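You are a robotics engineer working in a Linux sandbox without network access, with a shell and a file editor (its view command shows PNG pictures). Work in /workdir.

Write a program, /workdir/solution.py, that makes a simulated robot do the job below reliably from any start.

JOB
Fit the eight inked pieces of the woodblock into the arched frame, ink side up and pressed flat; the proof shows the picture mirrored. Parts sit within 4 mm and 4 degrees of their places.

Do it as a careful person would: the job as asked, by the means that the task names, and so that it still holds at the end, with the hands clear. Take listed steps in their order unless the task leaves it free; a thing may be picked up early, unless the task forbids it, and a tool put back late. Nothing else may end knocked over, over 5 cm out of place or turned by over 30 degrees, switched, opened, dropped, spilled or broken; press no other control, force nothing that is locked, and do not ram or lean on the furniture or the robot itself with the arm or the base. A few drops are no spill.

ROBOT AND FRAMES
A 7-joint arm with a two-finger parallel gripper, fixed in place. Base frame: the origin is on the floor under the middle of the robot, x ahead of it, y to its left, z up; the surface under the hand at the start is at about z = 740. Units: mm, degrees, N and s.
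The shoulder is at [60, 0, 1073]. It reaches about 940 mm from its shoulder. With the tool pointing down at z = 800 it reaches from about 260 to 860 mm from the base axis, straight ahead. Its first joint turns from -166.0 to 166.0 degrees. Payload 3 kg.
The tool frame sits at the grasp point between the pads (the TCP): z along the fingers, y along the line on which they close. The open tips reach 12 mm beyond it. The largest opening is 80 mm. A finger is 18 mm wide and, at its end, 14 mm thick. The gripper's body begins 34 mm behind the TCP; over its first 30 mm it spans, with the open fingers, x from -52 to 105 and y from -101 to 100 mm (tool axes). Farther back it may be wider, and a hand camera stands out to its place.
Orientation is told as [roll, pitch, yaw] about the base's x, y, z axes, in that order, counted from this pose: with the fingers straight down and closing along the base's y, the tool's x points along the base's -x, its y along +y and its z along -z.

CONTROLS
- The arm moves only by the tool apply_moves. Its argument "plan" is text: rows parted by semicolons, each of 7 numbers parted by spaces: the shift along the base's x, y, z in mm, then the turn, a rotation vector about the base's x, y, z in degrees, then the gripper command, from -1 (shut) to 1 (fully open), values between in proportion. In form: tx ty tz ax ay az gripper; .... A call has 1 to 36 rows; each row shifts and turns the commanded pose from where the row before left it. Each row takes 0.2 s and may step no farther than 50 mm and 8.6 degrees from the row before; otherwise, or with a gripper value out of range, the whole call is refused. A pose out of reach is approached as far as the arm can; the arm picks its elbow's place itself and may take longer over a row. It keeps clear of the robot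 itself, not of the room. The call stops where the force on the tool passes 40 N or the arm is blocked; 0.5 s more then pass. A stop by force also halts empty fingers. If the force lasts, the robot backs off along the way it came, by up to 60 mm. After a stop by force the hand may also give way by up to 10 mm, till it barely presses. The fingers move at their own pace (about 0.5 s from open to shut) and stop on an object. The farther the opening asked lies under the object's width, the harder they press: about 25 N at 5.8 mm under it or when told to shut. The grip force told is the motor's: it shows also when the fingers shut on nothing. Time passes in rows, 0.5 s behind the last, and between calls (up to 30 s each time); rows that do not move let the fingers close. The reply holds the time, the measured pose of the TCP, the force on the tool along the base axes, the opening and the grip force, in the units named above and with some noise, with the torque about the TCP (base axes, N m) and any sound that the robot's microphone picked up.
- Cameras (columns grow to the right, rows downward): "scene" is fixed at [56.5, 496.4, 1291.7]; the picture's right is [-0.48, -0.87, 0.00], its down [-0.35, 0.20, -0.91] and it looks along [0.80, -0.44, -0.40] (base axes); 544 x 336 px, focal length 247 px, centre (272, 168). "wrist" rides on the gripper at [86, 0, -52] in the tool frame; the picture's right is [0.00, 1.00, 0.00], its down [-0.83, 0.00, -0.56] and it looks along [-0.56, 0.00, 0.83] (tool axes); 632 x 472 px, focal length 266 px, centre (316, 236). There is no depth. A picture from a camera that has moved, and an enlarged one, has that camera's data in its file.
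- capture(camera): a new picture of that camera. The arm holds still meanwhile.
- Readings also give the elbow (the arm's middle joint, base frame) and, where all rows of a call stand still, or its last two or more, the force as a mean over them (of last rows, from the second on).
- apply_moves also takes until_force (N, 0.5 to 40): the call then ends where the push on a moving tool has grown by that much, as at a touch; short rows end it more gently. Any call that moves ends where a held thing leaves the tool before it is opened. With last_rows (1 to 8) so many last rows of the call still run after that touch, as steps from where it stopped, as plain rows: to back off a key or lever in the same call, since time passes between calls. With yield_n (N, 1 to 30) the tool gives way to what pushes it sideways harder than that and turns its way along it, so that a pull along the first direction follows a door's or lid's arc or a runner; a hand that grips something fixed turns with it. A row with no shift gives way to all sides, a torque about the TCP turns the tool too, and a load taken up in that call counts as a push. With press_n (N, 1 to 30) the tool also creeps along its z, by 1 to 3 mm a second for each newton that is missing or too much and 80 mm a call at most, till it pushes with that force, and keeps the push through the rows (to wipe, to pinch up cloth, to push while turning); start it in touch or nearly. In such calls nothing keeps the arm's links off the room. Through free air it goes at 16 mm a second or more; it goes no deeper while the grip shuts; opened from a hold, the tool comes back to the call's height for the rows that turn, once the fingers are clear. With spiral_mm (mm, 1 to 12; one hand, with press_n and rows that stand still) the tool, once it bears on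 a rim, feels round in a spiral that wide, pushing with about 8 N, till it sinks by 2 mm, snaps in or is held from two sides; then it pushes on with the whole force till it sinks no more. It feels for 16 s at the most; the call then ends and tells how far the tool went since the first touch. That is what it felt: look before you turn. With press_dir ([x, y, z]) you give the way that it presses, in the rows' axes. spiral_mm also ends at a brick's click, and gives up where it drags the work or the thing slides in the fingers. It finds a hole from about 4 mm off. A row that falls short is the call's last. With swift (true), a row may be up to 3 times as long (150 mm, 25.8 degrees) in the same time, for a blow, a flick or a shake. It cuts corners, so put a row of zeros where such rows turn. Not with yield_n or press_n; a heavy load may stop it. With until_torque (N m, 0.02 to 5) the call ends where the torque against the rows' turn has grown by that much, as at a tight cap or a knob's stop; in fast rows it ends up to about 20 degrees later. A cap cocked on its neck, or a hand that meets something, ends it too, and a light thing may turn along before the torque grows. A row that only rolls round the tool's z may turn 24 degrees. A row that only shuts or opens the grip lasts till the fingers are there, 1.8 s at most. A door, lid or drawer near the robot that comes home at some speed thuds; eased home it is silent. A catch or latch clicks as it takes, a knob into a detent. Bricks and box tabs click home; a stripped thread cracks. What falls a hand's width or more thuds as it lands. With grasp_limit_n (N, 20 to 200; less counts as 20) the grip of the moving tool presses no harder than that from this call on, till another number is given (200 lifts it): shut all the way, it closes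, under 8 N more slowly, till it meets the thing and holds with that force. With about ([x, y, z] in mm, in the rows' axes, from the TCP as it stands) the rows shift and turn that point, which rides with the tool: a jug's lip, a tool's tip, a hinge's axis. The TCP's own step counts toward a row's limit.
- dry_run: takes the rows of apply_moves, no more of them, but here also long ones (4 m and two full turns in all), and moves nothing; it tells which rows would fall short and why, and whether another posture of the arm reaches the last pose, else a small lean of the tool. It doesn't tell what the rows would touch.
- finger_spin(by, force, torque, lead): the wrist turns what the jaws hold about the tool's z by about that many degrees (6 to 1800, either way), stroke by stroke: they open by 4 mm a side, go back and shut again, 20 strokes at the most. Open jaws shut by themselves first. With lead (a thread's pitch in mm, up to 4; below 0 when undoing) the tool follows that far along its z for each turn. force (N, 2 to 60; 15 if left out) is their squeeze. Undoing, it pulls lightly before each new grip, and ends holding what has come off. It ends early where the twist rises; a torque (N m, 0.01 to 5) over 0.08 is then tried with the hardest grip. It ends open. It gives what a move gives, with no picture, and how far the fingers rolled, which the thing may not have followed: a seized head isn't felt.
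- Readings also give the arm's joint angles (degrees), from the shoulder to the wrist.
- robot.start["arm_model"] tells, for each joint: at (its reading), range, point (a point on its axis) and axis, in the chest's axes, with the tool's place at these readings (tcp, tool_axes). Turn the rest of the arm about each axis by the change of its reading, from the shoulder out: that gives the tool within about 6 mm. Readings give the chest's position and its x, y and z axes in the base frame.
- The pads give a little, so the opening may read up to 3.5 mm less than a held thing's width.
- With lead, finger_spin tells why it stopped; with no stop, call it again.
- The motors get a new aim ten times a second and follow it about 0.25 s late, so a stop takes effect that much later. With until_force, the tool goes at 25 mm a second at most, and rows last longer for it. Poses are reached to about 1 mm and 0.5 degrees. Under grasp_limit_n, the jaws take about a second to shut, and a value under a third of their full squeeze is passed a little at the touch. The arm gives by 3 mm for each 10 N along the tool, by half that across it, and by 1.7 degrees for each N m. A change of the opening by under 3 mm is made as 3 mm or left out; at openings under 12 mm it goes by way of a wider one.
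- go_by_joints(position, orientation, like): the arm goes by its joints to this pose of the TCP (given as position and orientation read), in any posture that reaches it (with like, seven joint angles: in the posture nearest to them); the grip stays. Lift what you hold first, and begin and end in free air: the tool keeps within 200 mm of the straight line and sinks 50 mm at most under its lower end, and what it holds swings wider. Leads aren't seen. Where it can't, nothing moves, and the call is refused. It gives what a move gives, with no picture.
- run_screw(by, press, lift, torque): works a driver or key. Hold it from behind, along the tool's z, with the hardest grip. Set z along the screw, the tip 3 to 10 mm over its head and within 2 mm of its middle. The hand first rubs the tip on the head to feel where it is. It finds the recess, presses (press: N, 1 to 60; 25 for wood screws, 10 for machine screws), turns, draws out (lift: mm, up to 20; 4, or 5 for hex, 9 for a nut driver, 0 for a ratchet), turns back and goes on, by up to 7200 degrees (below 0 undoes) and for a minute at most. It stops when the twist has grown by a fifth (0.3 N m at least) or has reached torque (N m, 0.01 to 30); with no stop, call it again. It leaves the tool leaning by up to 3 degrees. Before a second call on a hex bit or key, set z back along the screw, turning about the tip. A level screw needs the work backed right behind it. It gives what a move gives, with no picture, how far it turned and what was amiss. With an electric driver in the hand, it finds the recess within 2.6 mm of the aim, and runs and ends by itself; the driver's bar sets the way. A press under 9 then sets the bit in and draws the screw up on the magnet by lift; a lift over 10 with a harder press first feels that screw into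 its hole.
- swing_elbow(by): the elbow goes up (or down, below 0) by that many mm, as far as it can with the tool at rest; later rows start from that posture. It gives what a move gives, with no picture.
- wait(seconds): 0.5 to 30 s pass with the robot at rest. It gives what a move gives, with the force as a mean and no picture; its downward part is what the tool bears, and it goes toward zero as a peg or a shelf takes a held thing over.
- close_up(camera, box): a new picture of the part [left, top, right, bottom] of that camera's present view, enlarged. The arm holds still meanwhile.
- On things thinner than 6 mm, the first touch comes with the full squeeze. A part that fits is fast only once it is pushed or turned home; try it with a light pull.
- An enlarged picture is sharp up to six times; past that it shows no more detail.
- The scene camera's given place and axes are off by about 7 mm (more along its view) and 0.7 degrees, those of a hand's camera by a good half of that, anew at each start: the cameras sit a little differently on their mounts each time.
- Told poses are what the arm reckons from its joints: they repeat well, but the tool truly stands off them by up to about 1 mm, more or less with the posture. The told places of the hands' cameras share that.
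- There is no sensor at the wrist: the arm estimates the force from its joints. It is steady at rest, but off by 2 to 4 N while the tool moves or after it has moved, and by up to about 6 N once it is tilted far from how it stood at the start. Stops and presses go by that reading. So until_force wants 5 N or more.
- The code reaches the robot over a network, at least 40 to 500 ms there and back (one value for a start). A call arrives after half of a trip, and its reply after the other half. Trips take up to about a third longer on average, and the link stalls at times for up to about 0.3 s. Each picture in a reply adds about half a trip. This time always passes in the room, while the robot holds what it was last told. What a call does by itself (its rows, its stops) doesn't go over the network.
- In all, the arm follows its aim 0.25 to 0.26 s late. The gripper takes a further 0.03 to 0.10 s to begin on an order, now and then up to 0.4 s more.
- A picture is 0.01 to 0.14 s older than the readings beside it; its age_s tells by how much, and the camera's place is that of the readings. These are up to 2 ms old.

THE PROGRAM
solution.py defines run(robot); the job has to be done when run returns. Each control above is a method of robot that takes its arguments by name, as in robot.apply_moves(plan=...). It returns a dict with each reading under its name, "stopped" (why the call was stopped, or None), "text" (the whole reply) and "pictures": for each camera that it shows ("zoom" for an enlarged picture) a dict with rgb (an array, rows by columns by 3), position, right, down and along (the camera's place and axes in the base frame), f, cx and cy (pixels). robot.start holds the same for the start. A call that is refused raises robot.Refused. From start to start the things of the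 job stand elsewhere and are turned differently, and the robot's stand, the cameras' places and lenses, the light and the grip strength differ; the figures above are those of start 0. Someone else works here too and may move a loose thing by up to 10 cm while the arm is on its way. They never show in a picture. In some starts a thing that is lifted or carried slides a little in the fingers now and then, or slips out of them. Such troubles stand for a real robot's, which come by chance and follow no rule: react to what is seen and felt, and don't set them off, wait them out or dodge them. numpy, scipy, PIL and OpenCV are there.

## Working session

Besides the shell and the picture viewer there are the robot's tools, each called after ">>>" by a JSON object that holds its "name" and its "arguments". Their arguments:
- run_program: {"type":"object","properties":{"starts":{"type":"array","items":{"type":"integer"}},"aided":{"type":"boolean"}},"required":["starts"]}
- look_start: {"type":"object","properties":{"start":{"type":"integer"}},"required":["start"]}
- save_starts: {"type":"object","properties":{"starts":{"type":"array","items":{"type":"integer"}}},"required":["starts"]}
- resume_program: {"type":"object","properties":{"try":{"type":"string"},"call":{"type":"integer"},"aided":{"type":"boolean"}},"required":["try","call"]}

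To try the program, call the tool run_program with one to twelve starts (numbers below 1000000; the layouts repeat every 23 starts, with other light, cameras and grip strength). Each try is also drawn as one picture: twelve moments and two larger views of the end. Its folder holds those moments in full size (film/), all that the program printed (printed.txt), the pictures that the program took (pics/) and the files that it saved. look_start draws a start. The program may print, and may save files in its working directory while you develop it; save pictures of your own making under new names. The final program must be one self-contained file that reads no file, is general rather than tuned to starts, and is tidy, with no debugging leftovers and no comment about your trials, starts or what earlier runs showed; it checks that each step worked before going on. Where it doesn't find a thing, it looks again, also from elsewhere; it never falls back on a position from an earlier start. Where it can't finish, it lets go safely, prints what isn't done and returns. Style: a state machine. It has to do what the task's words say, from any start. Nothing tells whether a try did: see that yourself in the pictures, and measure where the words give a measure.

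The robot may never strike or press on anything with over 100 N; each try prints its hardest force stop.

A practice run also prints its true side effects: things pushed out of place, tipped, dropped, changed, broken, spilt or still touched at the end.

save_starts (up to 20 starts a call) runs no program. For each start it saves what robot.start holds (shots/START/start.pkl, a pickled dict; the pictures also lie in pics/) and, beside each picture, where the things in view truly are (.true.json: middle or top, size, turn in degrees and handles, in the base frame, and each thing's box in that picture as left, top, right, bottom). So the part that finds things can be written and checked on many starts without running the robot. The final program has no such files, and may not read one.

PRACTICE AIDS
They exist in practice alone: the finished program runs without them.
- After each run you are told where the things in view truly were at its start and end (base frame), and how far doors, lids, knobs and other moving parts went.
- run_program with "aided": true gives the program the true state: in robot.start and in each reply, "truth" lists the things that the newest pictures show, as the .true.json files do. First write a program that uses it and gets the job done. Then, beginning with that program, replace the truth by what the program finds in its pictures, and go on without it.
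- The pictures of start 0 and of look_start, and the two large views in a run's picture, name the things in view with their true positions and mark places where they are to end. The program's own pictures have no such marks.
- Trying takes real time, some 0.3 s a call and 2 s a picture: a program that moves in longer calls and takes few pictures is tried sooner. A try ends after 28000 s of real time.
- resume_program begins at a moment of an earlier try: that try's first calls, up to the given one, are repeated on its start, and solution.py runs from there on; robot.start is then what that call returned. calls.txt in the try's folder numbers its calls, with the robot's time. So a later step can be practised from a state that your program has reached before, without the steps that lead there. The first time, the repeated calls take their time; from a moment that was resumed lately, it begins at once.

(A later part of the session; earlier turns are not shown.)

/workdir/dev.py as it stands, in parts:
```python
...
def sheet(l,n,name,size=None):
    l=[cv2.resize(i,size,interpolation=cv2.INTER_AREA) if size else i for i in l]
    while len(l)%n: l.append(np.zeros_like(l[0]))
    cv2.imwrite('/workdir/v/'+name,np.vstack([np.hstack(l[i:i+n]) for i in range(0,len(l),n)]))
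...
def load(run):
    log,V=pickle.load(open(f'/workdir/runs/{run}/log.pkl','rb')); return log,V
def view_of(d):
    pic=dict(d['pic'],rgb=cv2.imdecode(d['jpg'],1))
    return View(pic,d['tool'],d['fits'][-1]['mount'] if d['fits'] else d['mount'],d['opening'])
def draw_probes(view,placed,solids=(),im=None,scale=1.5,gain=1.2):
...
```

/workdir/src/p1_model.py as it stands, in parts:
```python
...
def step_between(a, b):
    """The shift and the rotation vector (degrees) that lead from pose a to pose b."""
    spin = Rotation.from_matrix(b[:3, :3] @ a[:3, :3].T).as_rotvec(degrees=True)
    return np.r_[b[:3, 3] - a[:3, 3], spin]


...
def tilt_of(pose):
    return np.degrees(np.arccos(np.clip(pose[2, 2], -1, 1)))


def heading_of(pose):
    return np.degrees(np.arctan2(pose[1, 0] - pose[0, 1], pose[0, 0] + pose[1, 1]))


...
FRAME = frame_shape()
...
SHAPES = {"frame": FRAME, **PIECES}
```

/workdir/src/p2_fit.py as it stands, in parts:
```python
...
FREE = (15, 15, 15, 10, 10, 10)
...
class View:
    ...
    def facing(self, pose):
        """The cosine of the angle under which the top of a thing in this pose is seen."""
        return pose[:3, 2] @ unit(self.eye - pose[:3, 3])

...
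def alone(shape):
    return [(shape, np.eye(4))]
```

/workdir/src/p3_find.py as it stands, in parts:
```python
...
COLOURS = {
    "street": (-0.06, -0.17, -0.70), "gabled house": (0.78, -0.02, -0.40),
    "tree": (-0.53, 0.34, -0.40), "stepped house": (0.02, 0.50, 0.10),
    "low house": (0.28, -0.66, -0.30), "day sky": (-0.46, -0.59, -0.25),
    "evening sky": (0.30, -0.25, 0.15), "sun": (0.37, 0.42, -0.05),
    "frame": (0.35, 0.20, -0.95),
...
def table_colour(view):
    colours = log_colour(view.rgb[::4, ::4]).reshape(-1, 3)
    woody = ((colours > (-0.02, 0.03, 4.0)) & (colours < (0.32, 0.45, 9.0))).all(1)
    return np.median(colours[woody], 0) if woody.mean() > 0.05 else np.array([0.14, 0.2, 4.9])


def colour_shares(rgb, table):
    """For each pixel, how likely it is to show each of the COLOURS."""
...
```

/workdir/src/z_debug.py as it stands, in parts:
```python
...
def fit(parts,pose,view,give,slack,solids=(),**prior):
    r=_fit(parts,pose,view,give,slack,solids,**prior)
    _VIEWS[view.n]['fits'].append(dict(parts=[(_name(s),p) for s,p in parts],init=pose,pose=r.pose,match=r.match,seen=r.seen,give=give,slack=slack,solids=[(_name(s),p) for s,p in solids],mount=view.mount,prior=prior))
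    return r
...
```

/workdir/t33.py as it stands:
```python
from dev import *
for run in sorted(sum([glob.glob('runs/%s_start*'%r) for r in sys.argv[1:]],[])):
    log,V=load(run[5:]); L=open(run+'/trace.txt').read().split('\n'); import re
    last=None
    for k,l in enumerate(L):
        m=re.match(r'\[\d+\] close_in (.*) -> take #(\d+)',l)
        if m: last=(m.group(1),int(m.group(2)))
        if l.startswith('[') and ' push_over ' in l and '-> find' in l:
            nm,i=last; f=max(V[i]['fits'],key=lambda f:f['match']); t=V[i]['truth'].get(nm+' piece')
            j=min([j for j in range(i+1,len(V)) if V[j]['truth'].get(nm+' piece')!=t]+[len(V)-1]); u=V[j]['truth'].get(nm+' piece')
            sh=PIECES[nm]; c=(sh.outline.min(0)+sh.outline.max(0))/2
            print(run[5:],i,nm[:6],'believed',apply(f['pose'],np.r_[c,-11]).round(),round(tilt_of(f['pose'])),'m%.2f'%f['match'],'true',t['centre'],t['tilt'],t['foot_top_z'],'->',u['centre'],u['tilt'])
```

```bash
cd /workdir; grep -v '^     mv' runs/013_start28/trace.txt | cut -c1-220 | sed -n 4,22p; python t33.py 011 012 013 | grep -v ' 180 ' | cut -c1-170; grep -n -B6 -A3 'F \[.*stopped.*40' runs/013_start29/trace.txt | cut -c1-200 | head -0; grep 'INTERRUPTED' runs/013_start29/trace.txt | cut -c1-150
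```

```text
[63] find_pieces None -> choose #5 #6(stre 0.79/0.69) #7(gabl 0.97/0.85) #8(tree 0.98/1.00) #9(step 0.50/0.53) #10(step 0.34/0.62) #11(low  0.96/0.99) #12(even 0.97/0.99) #13(sun 0.96/0.99) #14 #15(step 0.99/0.71) #16 #1
[69] approach street -> approach #18(stre 1.00/0.67) piece [537.01,-72.47,754.29] tilt 86 r 482 grasp [0.07,-15.02,-11.] hd 0 lean 90 roll 57 w 22 c inf
[80] approach street -> close_in #19(stre 0.97/0.70) piece [536.79,-74.01,755.76] tilt 84 r 482 grasp [-0.04,13.8,-11.] hd -180 lean 86 roll 57 w 22 c 0.0
[82] close_in street -> take #20(stre 0.96/0.63)
[87] take street -> find_pieces
[110] find_pieces street -> choose #21 #22(stre 0.93/0.73) #23(gabl 1.00/0.85) #24(tree 0.95/1.00) #25(low  0.87/0.99) #26(even 0.97/0.98) #27(sun 0.97/0.98) #28 #29(step 0.98/0.70) #30 #31(day  0.93/0.80)
[114] approach street -> close_in #32(stre 0.90/0.73) piece [510.19,200.42,762.9] tilt 84 r 493 grasp [0.82,-15.24,-11.] hd -177 lean 82 roll -57 w 22 c 0.0
[118] close_in street -> take #33(stre 0.95/0.83)
[124] take street -> set_aside
[129] set_aside street -> push_over
[134] push_over street -> find_pieces
[152] find_pieces street -> choose #34 #35(stre 0.05/0.67) #36 #37(gabl 0.97/0.99) #38(tree 0.96/1.00) #39(day  0.94/0.94) #40(even 0.98/0.93) #41 #42(stre 0.80/0.92) #43(step 0.99/0.72) #44(low  0.85/0.85) #45(sun 0.99/
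[166] approach street -> approach #46(stre 0.99/0.66) piece [537.59,-46.,749.95] tilt 88 r 480 grasp [0.69,-15.2,-11.] hd 3 lean 83 roll 57 w 22 c inf
[177] approach street -> approach #47(stre 0.84/0.66) piece [559.87,-61.55,759.25] tilt 90 r 504 grasp [-0.08,13.79,-11.] hd -180 lean 88 roll 57 w 22 c inf
[188] approach street -> approach #48(stre 0.99/0.68) piece [537.2,-64.43,751.31] tilt 87 r 481 grasp [0.53,-15.16,-11.] hd 2 lean 90 roll 57 w 22 c inf
[199] approach street -> find_pieces #49(stre 0.77/0.56)
[228] find_pieces street -> choose #50 #51(gabl 1.00/0.86) #52(tree 0.95/1.00) #53(low  0.87/0.99) #54(even 0.97/0.98) #55(sun 0.97/0.98) #56 #57(stre 0.81/0.60) #58(step 0.97/0.72) #59 #60(day  0.94/0.81)
[234] approach street -> approach #61(stre 1.00/0.77) piece [537.62,-62.84,751.44] tilt 87 r 482 grasp [0.83,14.06,-11.] hd 177 lean 79 roll 56 w 22 c 0.0
[246] approach street -> approach #62(stre 0.93/0.62) piece [563.74,-62.14,749.47] tilt 79 r 507 grasp [0.83,14.06,-11.] hd 177 lean 79 roll 56 w 22 c 0.0
011_start5 30 street believed [499. 199. 758.] 90 m0.95 true [498.0, 205.0, 753.0] 90 [736.0, 770.0] -> [470.0, 207.0, 753.0] 90
011_start5 54 street believed [471. 201. 757.] 90 m0.94 true [470.0, 207.0, 753.0] 90 [736.0, 770.0] -> [465.0, 207.0, 751.0] 0
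012_start12 43 street believed [531. 286. 769.] 91 m1.00 true [532.0, 289.0, 766.0] 90 [752.0, 780.0] -> [528.0, 312.0, 763.0] 0
013_start24 99 tree believed [ 537. -239.  774.] 157 m0.67 true [533.0, -236.0, 776.0] 156 [750.0, 801.0] -> [508.0, -217.0, 770.0] 142
013_start25 504 sun believed [ 461. -182.  762.] 164 m0.99 true [461.0, -182.0, 761.0] 164 [739.0, 782.0] -> [487.0, -197.0, 763.0] 180
013_start25 794 sun believed [ 458. -184.  760.] 163 m0.98 true [460.0, -183.0, 760.0] 164 [739.0, 781.0] -> [480.0, -205.0, 763.0] 180
013_start25 841 sun believed [ 455. -187.  759.] 163 m0.95 true [457.0, -187.0, 759.0] 163 [739.0, 779.0] -> [476.0, -212.0, 763.0] 180
013_start26 74 tree believed [ 583. -107.  779.] 90 m1.00 true [583.0, -107.0, 779.0] 90 [752.0, 805.0] -> [551.0, -118.0, 763.0] 0
013_start28 33 street believed [499. 206. 760.] 85 m0.95 true [498.0, 205.0, 753.0] 90 [736.0, 770.0] -> [495.0, 206.0, 751.0] 180
013_start29 218 tree believed [ 441. -132.  759.] 168 m0.96 true [440.0, -131.0, 759.0] 168 [740.0, 779.0] -> [465.0, -115.0, 763.0] 180
013_start29 300 sun believed [639. -34. 778.] 90 m0.96 true [638.0, -34.0, 779.0] 90 [741.0, 817.0] -> [677.0, -37.0, 763.0] 0
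013_start29 404 tree believed [ 439. -132.  759.] 168 m0.94 true [439.0, -131.0, 759.0] 169 [740.0, 779.0] -> [464.0, -115.0, 763.0] 180
013_start29 449 tree believed [ 457. -113.  762.] 162 m0.94 true [457.0, -112.0, 763.0] 163 [739.0, 786.0] -> [480.0, -93.0, 763.0] 180
013_start36 203 sun believed [ 621. -237.  778.] 90 m0.96 true [620.0, -236.0, 779.0] 90 [747.0, 811.0] -> [655.0, -246.0, 763.0] 0
nudge stepped house INTERRUPTED stopped in row 3: the force on the tool passed its limit at 40 N (the readings are from after the stop); the commanded
nudge low house INTERRUPTED stopped in row 3: the force on the tool passed its limit at 40 N (the readings are from after the stop); the commanded pos
```

```bash
cd /workdir; grep -n -B3 -A1 'nudge evening sky' runs/013_start29/trace.txt | sed -n 1,24p | cut -c1-330 | sed 's/stopped in row.*//; s/(fram.*fr / fr /'; grep -n -B3 -A1 'nudge day sky' runs/013_start24/trace.txt | sed -n 1,17p | sed 's/stopped in row.*//; s/(fram.*fr / fr /' | cut -c1-330; grep -B3 'INTERRUPTED' runs/013_start29/trace.txt | cut -c1-160
```

```text
300-[1594] choose evening sky -> nudge
301-     mv 36 [0.,0.,-36.] {'until_force': 7.0} -> [604.1, 40.2, 795.1] F [2.0, -1.8, 0.2] w 0.0 
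302-     mv 3 [2.65,1.86,0.] {'press_n': 7.0} -> [605.2, 40.8, 795.0] F [-3.3, -5.5, 6.9] w 0.0  
303:[1607] nudge evening sky -> check
304-[1609] check evening sky -> choose #334 fr [561.34,104.84,-90.53] off st[0.7,-0.8,-0.3] st[0.1,-0.9,-0.5] lo[-0.3,-1.7,-0.6] da[0.6,-0.1,-0.1] ev[0.1,-0.1,-0.3] su[0.1,0.2,-1.1]
--
431-[2373] choose evening sky -> nudge
432-     mv 36 [0.,0.,-36.] {'until_force': 7.0} -> [604.8, 41.3, 795.3] F [2.5, -1.1, 1.3] w 0.0 
433-     mv 3 [2.99,1.1,0.] {'press_n': 7.0} -> [606.5, 41.7, 795.1] F [-2.9, -2.7, 6.4] w 0.0  
434:[2386] nudge evening sky -> check
435-[2389] check evening sky -> choose #469 fr [562.3,104.94,-90.25] off st[0.6,-1.7,-0.5] st[0.1,-1.7,-0.8] lo[-0.2,-2.7,-0.6] da[0.8,-0.7,-0.3] ev[0.3,-1.1,-0.4] su[0.1,-0.7,-0.9]
--
458-[2606] choose evening sky -> nudge
459-     mv 36 [0.,0.,-36.] {'until_force': 7.0} -> [604.9, 42.8, 795.7] F [2.8, -2.0, 1.3] w 0.0 
460-     mv 3 [3.04,1.11,0.] {'press_n': 7.0} -> [606.1, 43.3, 795.5] F [-3.1, -2.5, 7.1] w 0.0  
461:[2619] nudge evening sky -> check
462-[2622] check evening sky -> choose #516 fr [562.13,106.26,-90.1] off st[0.6,-1.8,-0.6] st[0.1,-1.8,-0.8] lo[-0.,-2.8,-0.5] da[0.8,-0.8,-0.4] ev[0.3,-1.3,-0.4] su[0.1,-0.8,-0.8]
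463-[2622] choose evening sky -> nudge
464-     mv 36 [0.,0.,-36.] {'until_force': 7.0} -> [604.4, 42.6, 795.9] F [2.1, -1.9, 0.3] w 0.0 
465-     mv 3 [3.26,0.69,0.] {'press_n': 7.0} -> [606.9, 43.5, 795.6] F [-3.4, -1.5, 7.6] w 0.0  
466:[2635] nudge evening sky -> check
467-[2637] check evening sky -> choose #517 fr [562.36,106.41,-89.91] off st[0.6,-1.8,-0.6] st[0.1,-1.8,-0.8] lo[0.,-2.8,-0.5] da[0.7,-0.7,-0.4] ev[0.3,-1.1,-0.4] su[0.3,-0.8,-1.]
--
475-[2717] choose evening sky -> nudge
192-[1039] choose day sky -> nudge
193-     mv 36 [0.,0.,-36.] {'until_force': 7.0} -> [671.7, -95.7, 795.2] F [1.9, 0.3, -0.1] w 0.0 
194-     mv 3 [0.54,5.01,0.] {'press_n': 7.0} -> [672.7, -91.4, 795.3] F [1.4, -2.9, 6.5] w 0.0  
195:[1051] nudge day sky -> check
196-[1053] check day sky -> choose #230 fr [618.54,-98.51,-89.54] off st[0.7,0.7,0.2] ga[1.1,0.3,-0.1] st[1.3,0.4,-1.2] lo[0.6,0.4,-0.6] da[1.7,0.3,-0.6]
197-[1053] choose day sky -> nudge
198-     mv 36 [0.,0.,-36.] {'until_force': 7.0} -> [671.2, -94.2, 795.4] F [0.6, -0.2, 0.5] w 0.0 
199-     mv 3 [0.18,3.8,0.] {'press_n': 7.0} -> [671.7, -92.7, 795.3] F [-1.2, -4.6, 5.9] w 0.0  
200:[1065] nudge day sky -> check
201-[1067] check day sky -> choose #231 fr [618.61,-98.32,-89.58] off st[0.7,0.7,0.2] ga[1.,0.3,-0.1] st[1.3,0.4,-1.2] lo[0.6,0.3,-0.4] da[1.7,0.4,-0.5]
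202-[1067] choose day sky -> nudge
203-     mv 36 [0.,0.,-36.] {'until_force': 7.0} -> [672.7, -92.9, 795.4] F [0.8, 0.8, 0.7] w 0.0 
204-     mv 3 [-0.09,3.82,0.] {'press_n': 7.0} -> [672.7, -91.9, 795.4] F [0.7, -2.8, 6.6] w 0.0  
205:[1080] nudge day sky -> check
206-[1082] check day sky -> choose #232 fr [618.5,-98.27,-89.58] off st[0.7,0.7,0.2] ga[1.1,0.3,-0.] st[1.3,0.3,-1.2] lo[0.6,0.3,-0.6] da[1.7,0.3,-0.4]
207-[1082] choose day sky -> nudge
208-     mv 36 [0.,0.,-36.] {'until_force': 7.0} -> [672.5, -94.1, 795.1] F [-2.4, 0.3, 6.2] w 0.0 
[3386] choose stepped house -> nudge
     mv 36 [0.,0.,-36.] {'until_force': 7.0} -> [553.4, 135.9, 795.9] F [0.7, -1.6, 0.1] w 0.0 stopped in row 28: the force on the tool changed by as much as wa
     mv 3 [4.33,1.02,0.] {'press_n': 7.0} -> [557.3, 136.8, 795.8] F [0.6, -1.4, 0.0] w 0.0 stopped in row 3: the force on the tool passed its limit at 40 N (th
nudge stepped house INTERRUPTED stopped in row 3: the force on the tool passed its limit at 40 N (the readings are from after the stop); the commanded pose is n
--
[3753] choose low house -> nudge
     mv 36 [0.,0.,-36.] {'until_force': 7.0} -> [549.2, 87.6, 795.5] F [-0.1, -2.1, 1.4] w 0.0 stopped in row 28: the force on the tool changed by as much as wa
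     mv 3 [5.46,1.07,0.] {'press_n': 7.0} -> [554.8, 88.1, 795.8] F [1.3, -2.8, -0.1] w 0.0 stopped in row 3: the force on the tool passed its limit at 40 N (th
nudge low house INTERRUPTED stopped in row 3: the force on the tool passed its limit at 40 N (the readings are from after the stop); the commanded pose is now t
```

```bash
cd /workdir; cat > t37.py <<'E'
from dev import *
log,V=load(sys.argv[1]); ims=[]
for a in sys.argv[2:]:
    d=V[int(a)]; v=view_of(d); f=d['fits'][0]
    im=draw_probes(v,[(SHAPES[n],f['pose']@p) for n,p in f['parts']],[(SHAPES[n],p) for n,p in f['solids']],scale=2.5,gain=1.5)
    ims.append(im[100:950,200:1400]); t=[t for k,t in d['truth'].items() if 'frame' in k][0]
    print(a,f['match'],f['pose'][:3,3],heading_of(f['pose']),t['centre'],t['yaw'],t['tilt'],[(k[:3],t['centre']) for k,t in d['truth'].items() if 'piece' in k])
    g=fit(alone(FRAME),f['pose'],v,FREE,3,[(SHAPES[n],f['pose']@p) for n,p in f['parts'][1:]]); print('  alone',g.match,step_between(f['pose'],g.pose))
sheet(ims,1,'a.png')
E
python t37.py 013_start29 516
```

```text
516 0.8389180460234155 [562.13 106.26 772.4 ] -90.09967350602099 [561.0, 105.0, 762.0] -91.0 0 [('str', [504.0, 105.0, 772.0]), ('gab', [561.0, 256.0, 763.0]), ('ste', [551.0, 134.0, 772.0]), ('low', [539.0, 85.0, 772.0]), ('tre', [424.0, -116.0, 751.0]), ('sun', [587.0, 85.0, 772.0]), ('day', [600.0, 145.0, 772.0]), ('eve', [602.0, 45.0, 772.0])]
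  alone 0.9959183673469387 [-1.48 -0.82  0.07  0.03  0.01 -0.49]
```

View /workdir/v/a.png

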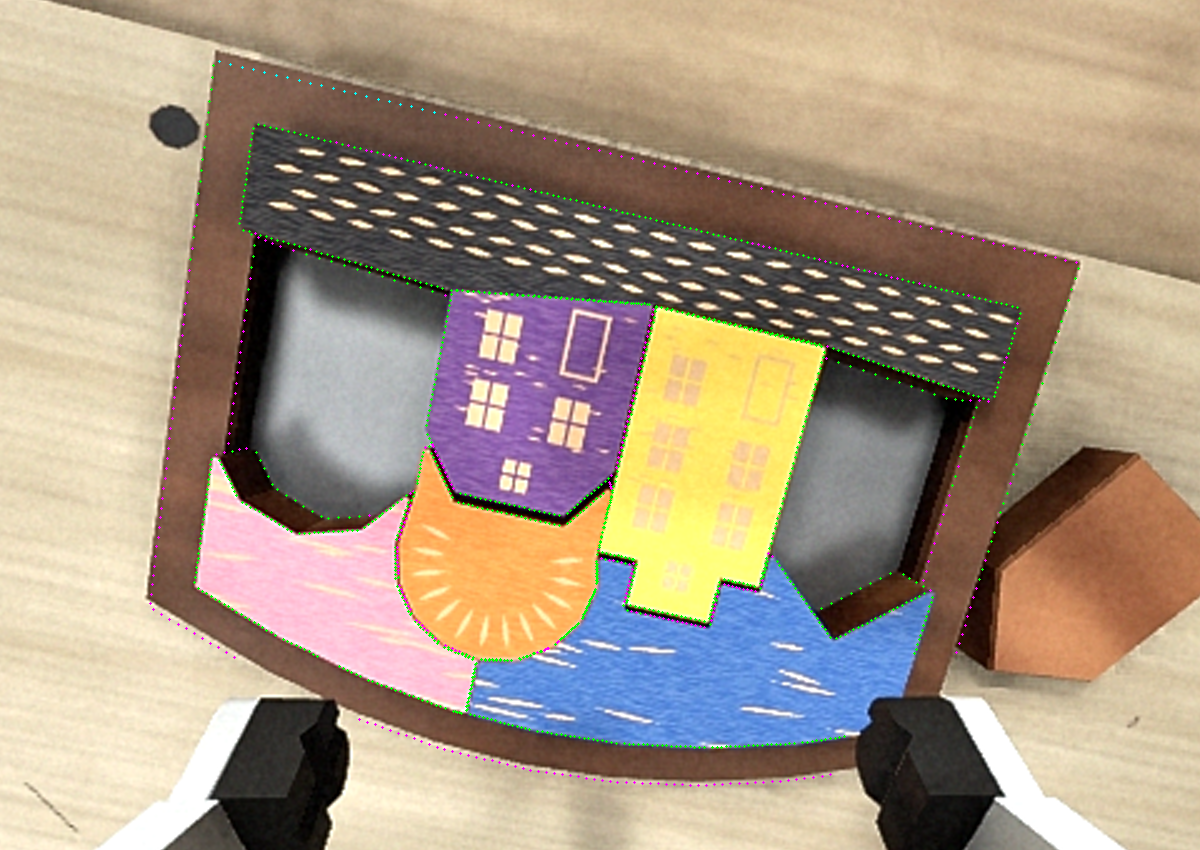

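```bash
cd /workdir; cp -r src src_v3; cat t32.py; cat > t38.py <<'E'
from dev import *
COLOURS['bare']=eval(sys.argv[1])
ims=[]
for run,i in [('013_start25',32),('013_start25',36),('013_start33',122),('013_start36',92),('013_start28',34),('013_start29',330),('013_start24',95),('013_start28',5),('012_start9',5)]:
    log,V=load(run)
    while V[i]['pic']['f']>300: i+=1
    v=view_of(V[i]); s=colour_shares(cv2.GaussianBlur(v.rgb,(0,0),.7),table_colour(v))
    im=np.clip(v.rgb[:,:,::-1]*.8,0,255).astype('u1').copy()
    im[s['bare']+s['frame']>.5]=(255,0,0); im[s['bare']>.5]=(0,255,0); im[s['sun']>.5]=(0,0,255); ims.append(im)
sheet(ims,3,'a.png',(632,472))
E
python t38.py "(0.24,0.12,-0.2)"
```

```text
from dev import *
from multiprocessing import Pool
def one(run):
    log,V=load(run[5:]); out=[]; n=0
    for i,d in enumerate(V):
        for r in d['recs']:
            if r['name']=='frame': continue
            if n>45 and r['name']!='street': continue
            n+=1
            v=view_of(d); p=recognise(r['name'],v,r['near'],r['spread'],[(SHAPES[k],q) for k,q in r['solids']])
            t=d['truth'].get(r['name']+' piece'); sh=PIECES[r['name']]; c=(sh.outline.min(0)+sh.outline.max(0))/2
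            err=lambda p: None if p is None or not t else round(float(np.linalg.norm(apply(p,np.r_[c,-11])-t['centre'])),1)
            o=r['pose']
            if (p is None)!=(o is None) or p is not None and (max(distance(p,o))>4 or (err(p) or 0)>6):
                out.append('%s %d %s %s old %s %s new %s %s'%(run[14:],i,d['state'][0],r['name'],err(o),o is not None and round(tilt_of(o)),err(p),p is not None and round(tilt_of(p))))
    return n,out
if __name__=='__main__':
    with Pool(2) as P:
        for n,o in P.imap(one,sorted(glob.glob('runs/%s_start*'%sys.argv[1]))): print(n,*o,sep='\n')
```

View /workdir/v/a.png

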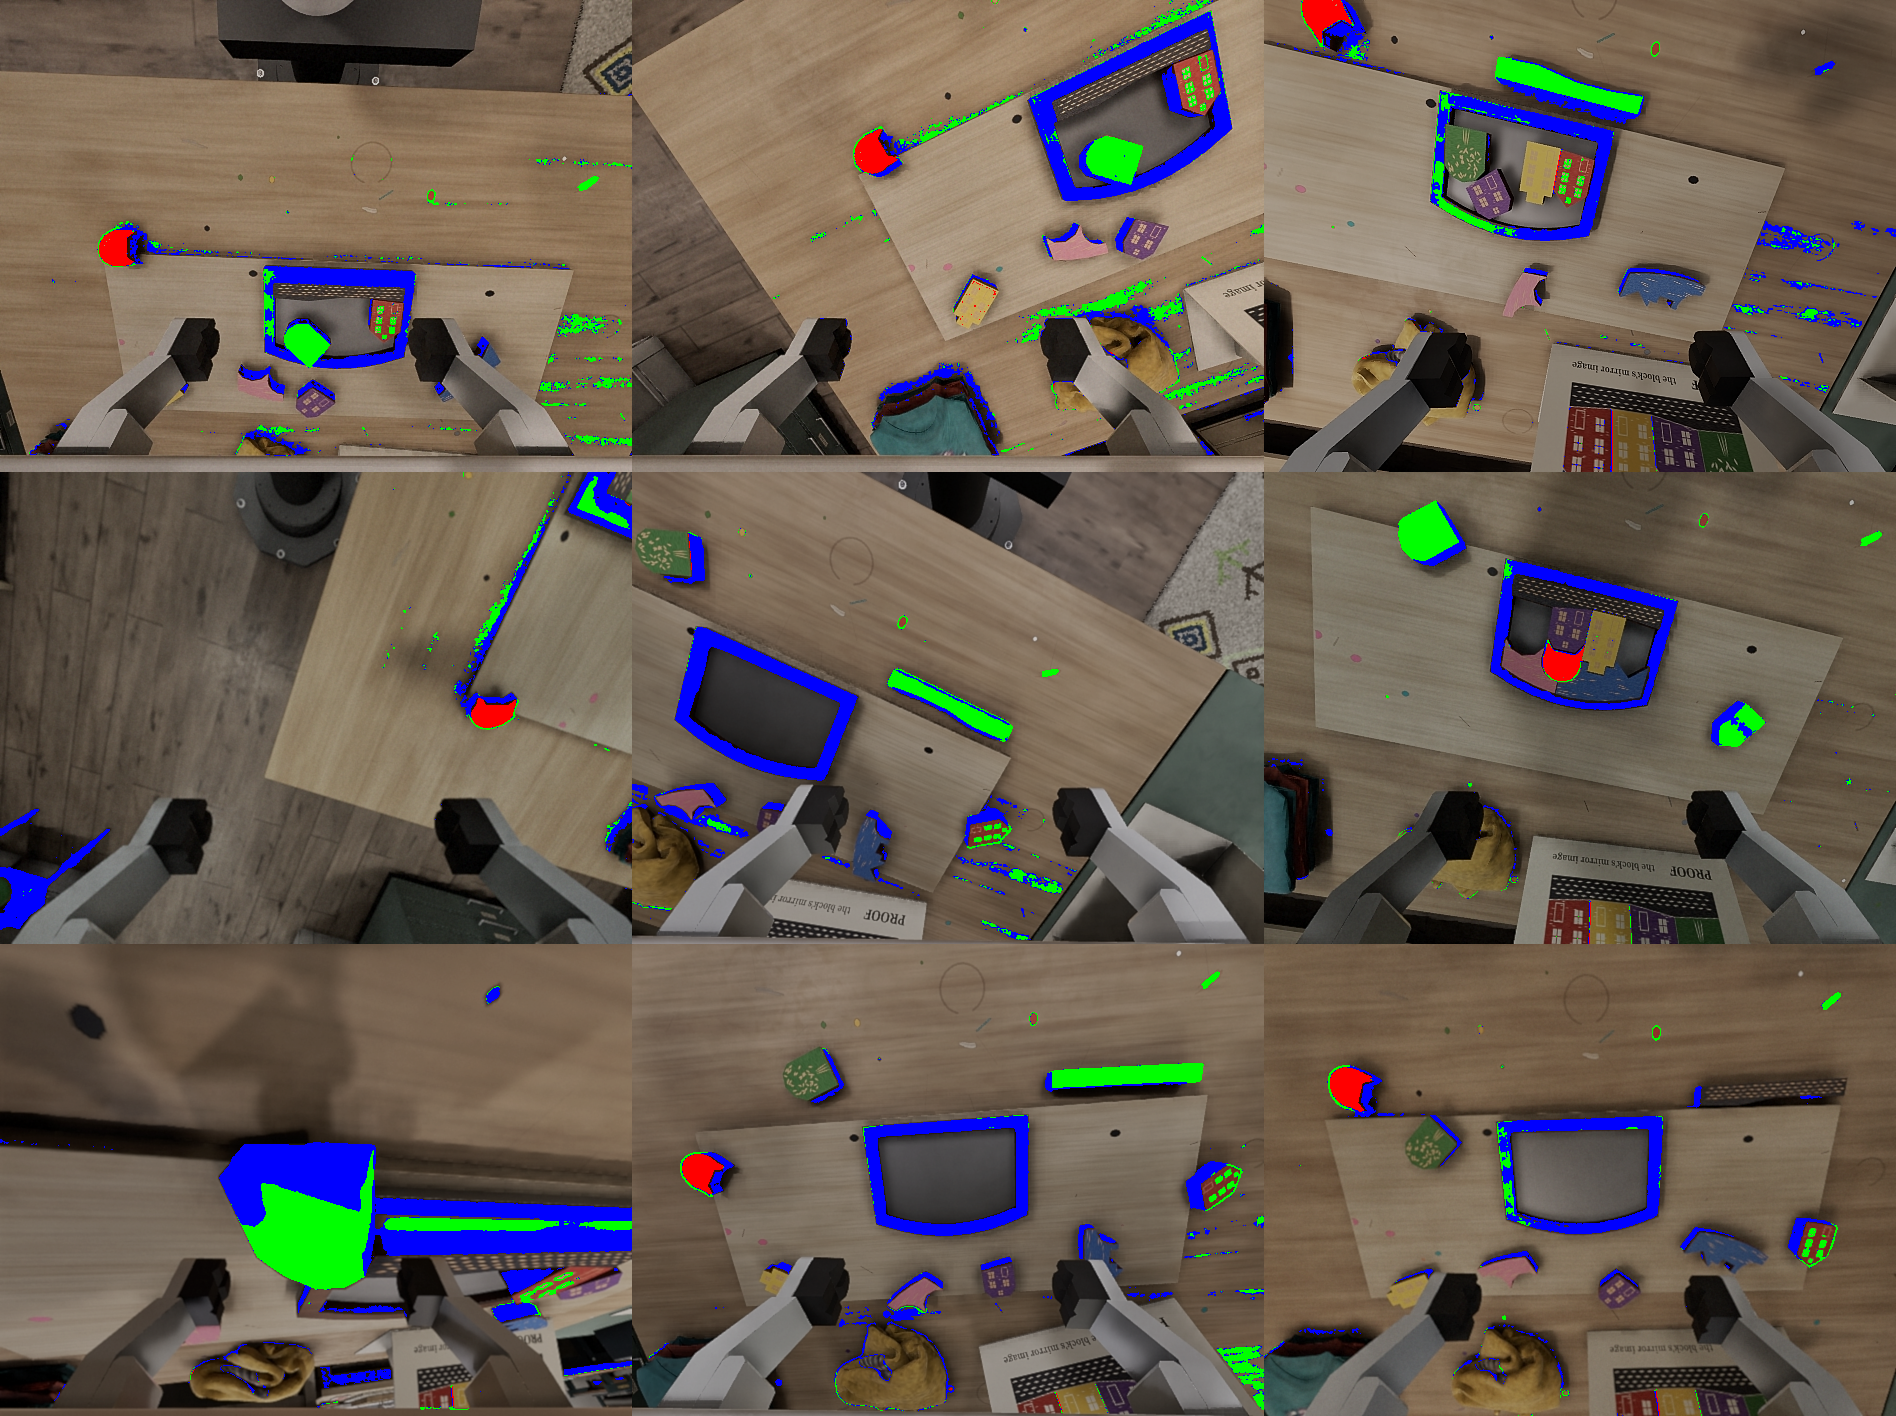

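```bash
cd /workdir; python - <<'E'
from dev import *
ims=[]
for run,idx in [('013_start28',(22,32)),('011_start5',None),('012_start12',None)]:
    log,V=load(run)
    if idx is None:
        idx=[i for i,d in enumerate(V[:56]) for r in d['recs'] if r['name']=='street' and r['pose'] is not None and 60<tilt_of(r['pose'])<120][:2]
    for i in idx:
        d=V[i]; v=view_of(d); f=max([f for f in d['fits'] if f['parts'][0][0]=='street'],key=lambda f:f['match'])
        print(run,i,'facing %.2f'%v.facing(f['pose']),f['pose'][:3,2],f['match'])
        ims.append(np.clip(v.rgb[:,:,::-1]*1.4,0,255).astype('u1'))
sheet(ims,3,'a.png',(632,472))
E
```

```text
013_start28 22 facing -0.01 [ 0.99 -0.03  0.14] 0.9320987654320988
013_start28 32 facing -0.00 [ 0.99 -0.03  0.1 ] 0.8958333333333334
011_start5 28 facing -0.16 [-1.    0.03  0.  ] 0.9777777777777777
011_start5 52 facing -0.22 [-1.    0.03 -0.  ] 0.9733333333333334
012_start12 41 facing 0.15 [ 0.98 -0.21  0.  ] 0.9435736677115988
```

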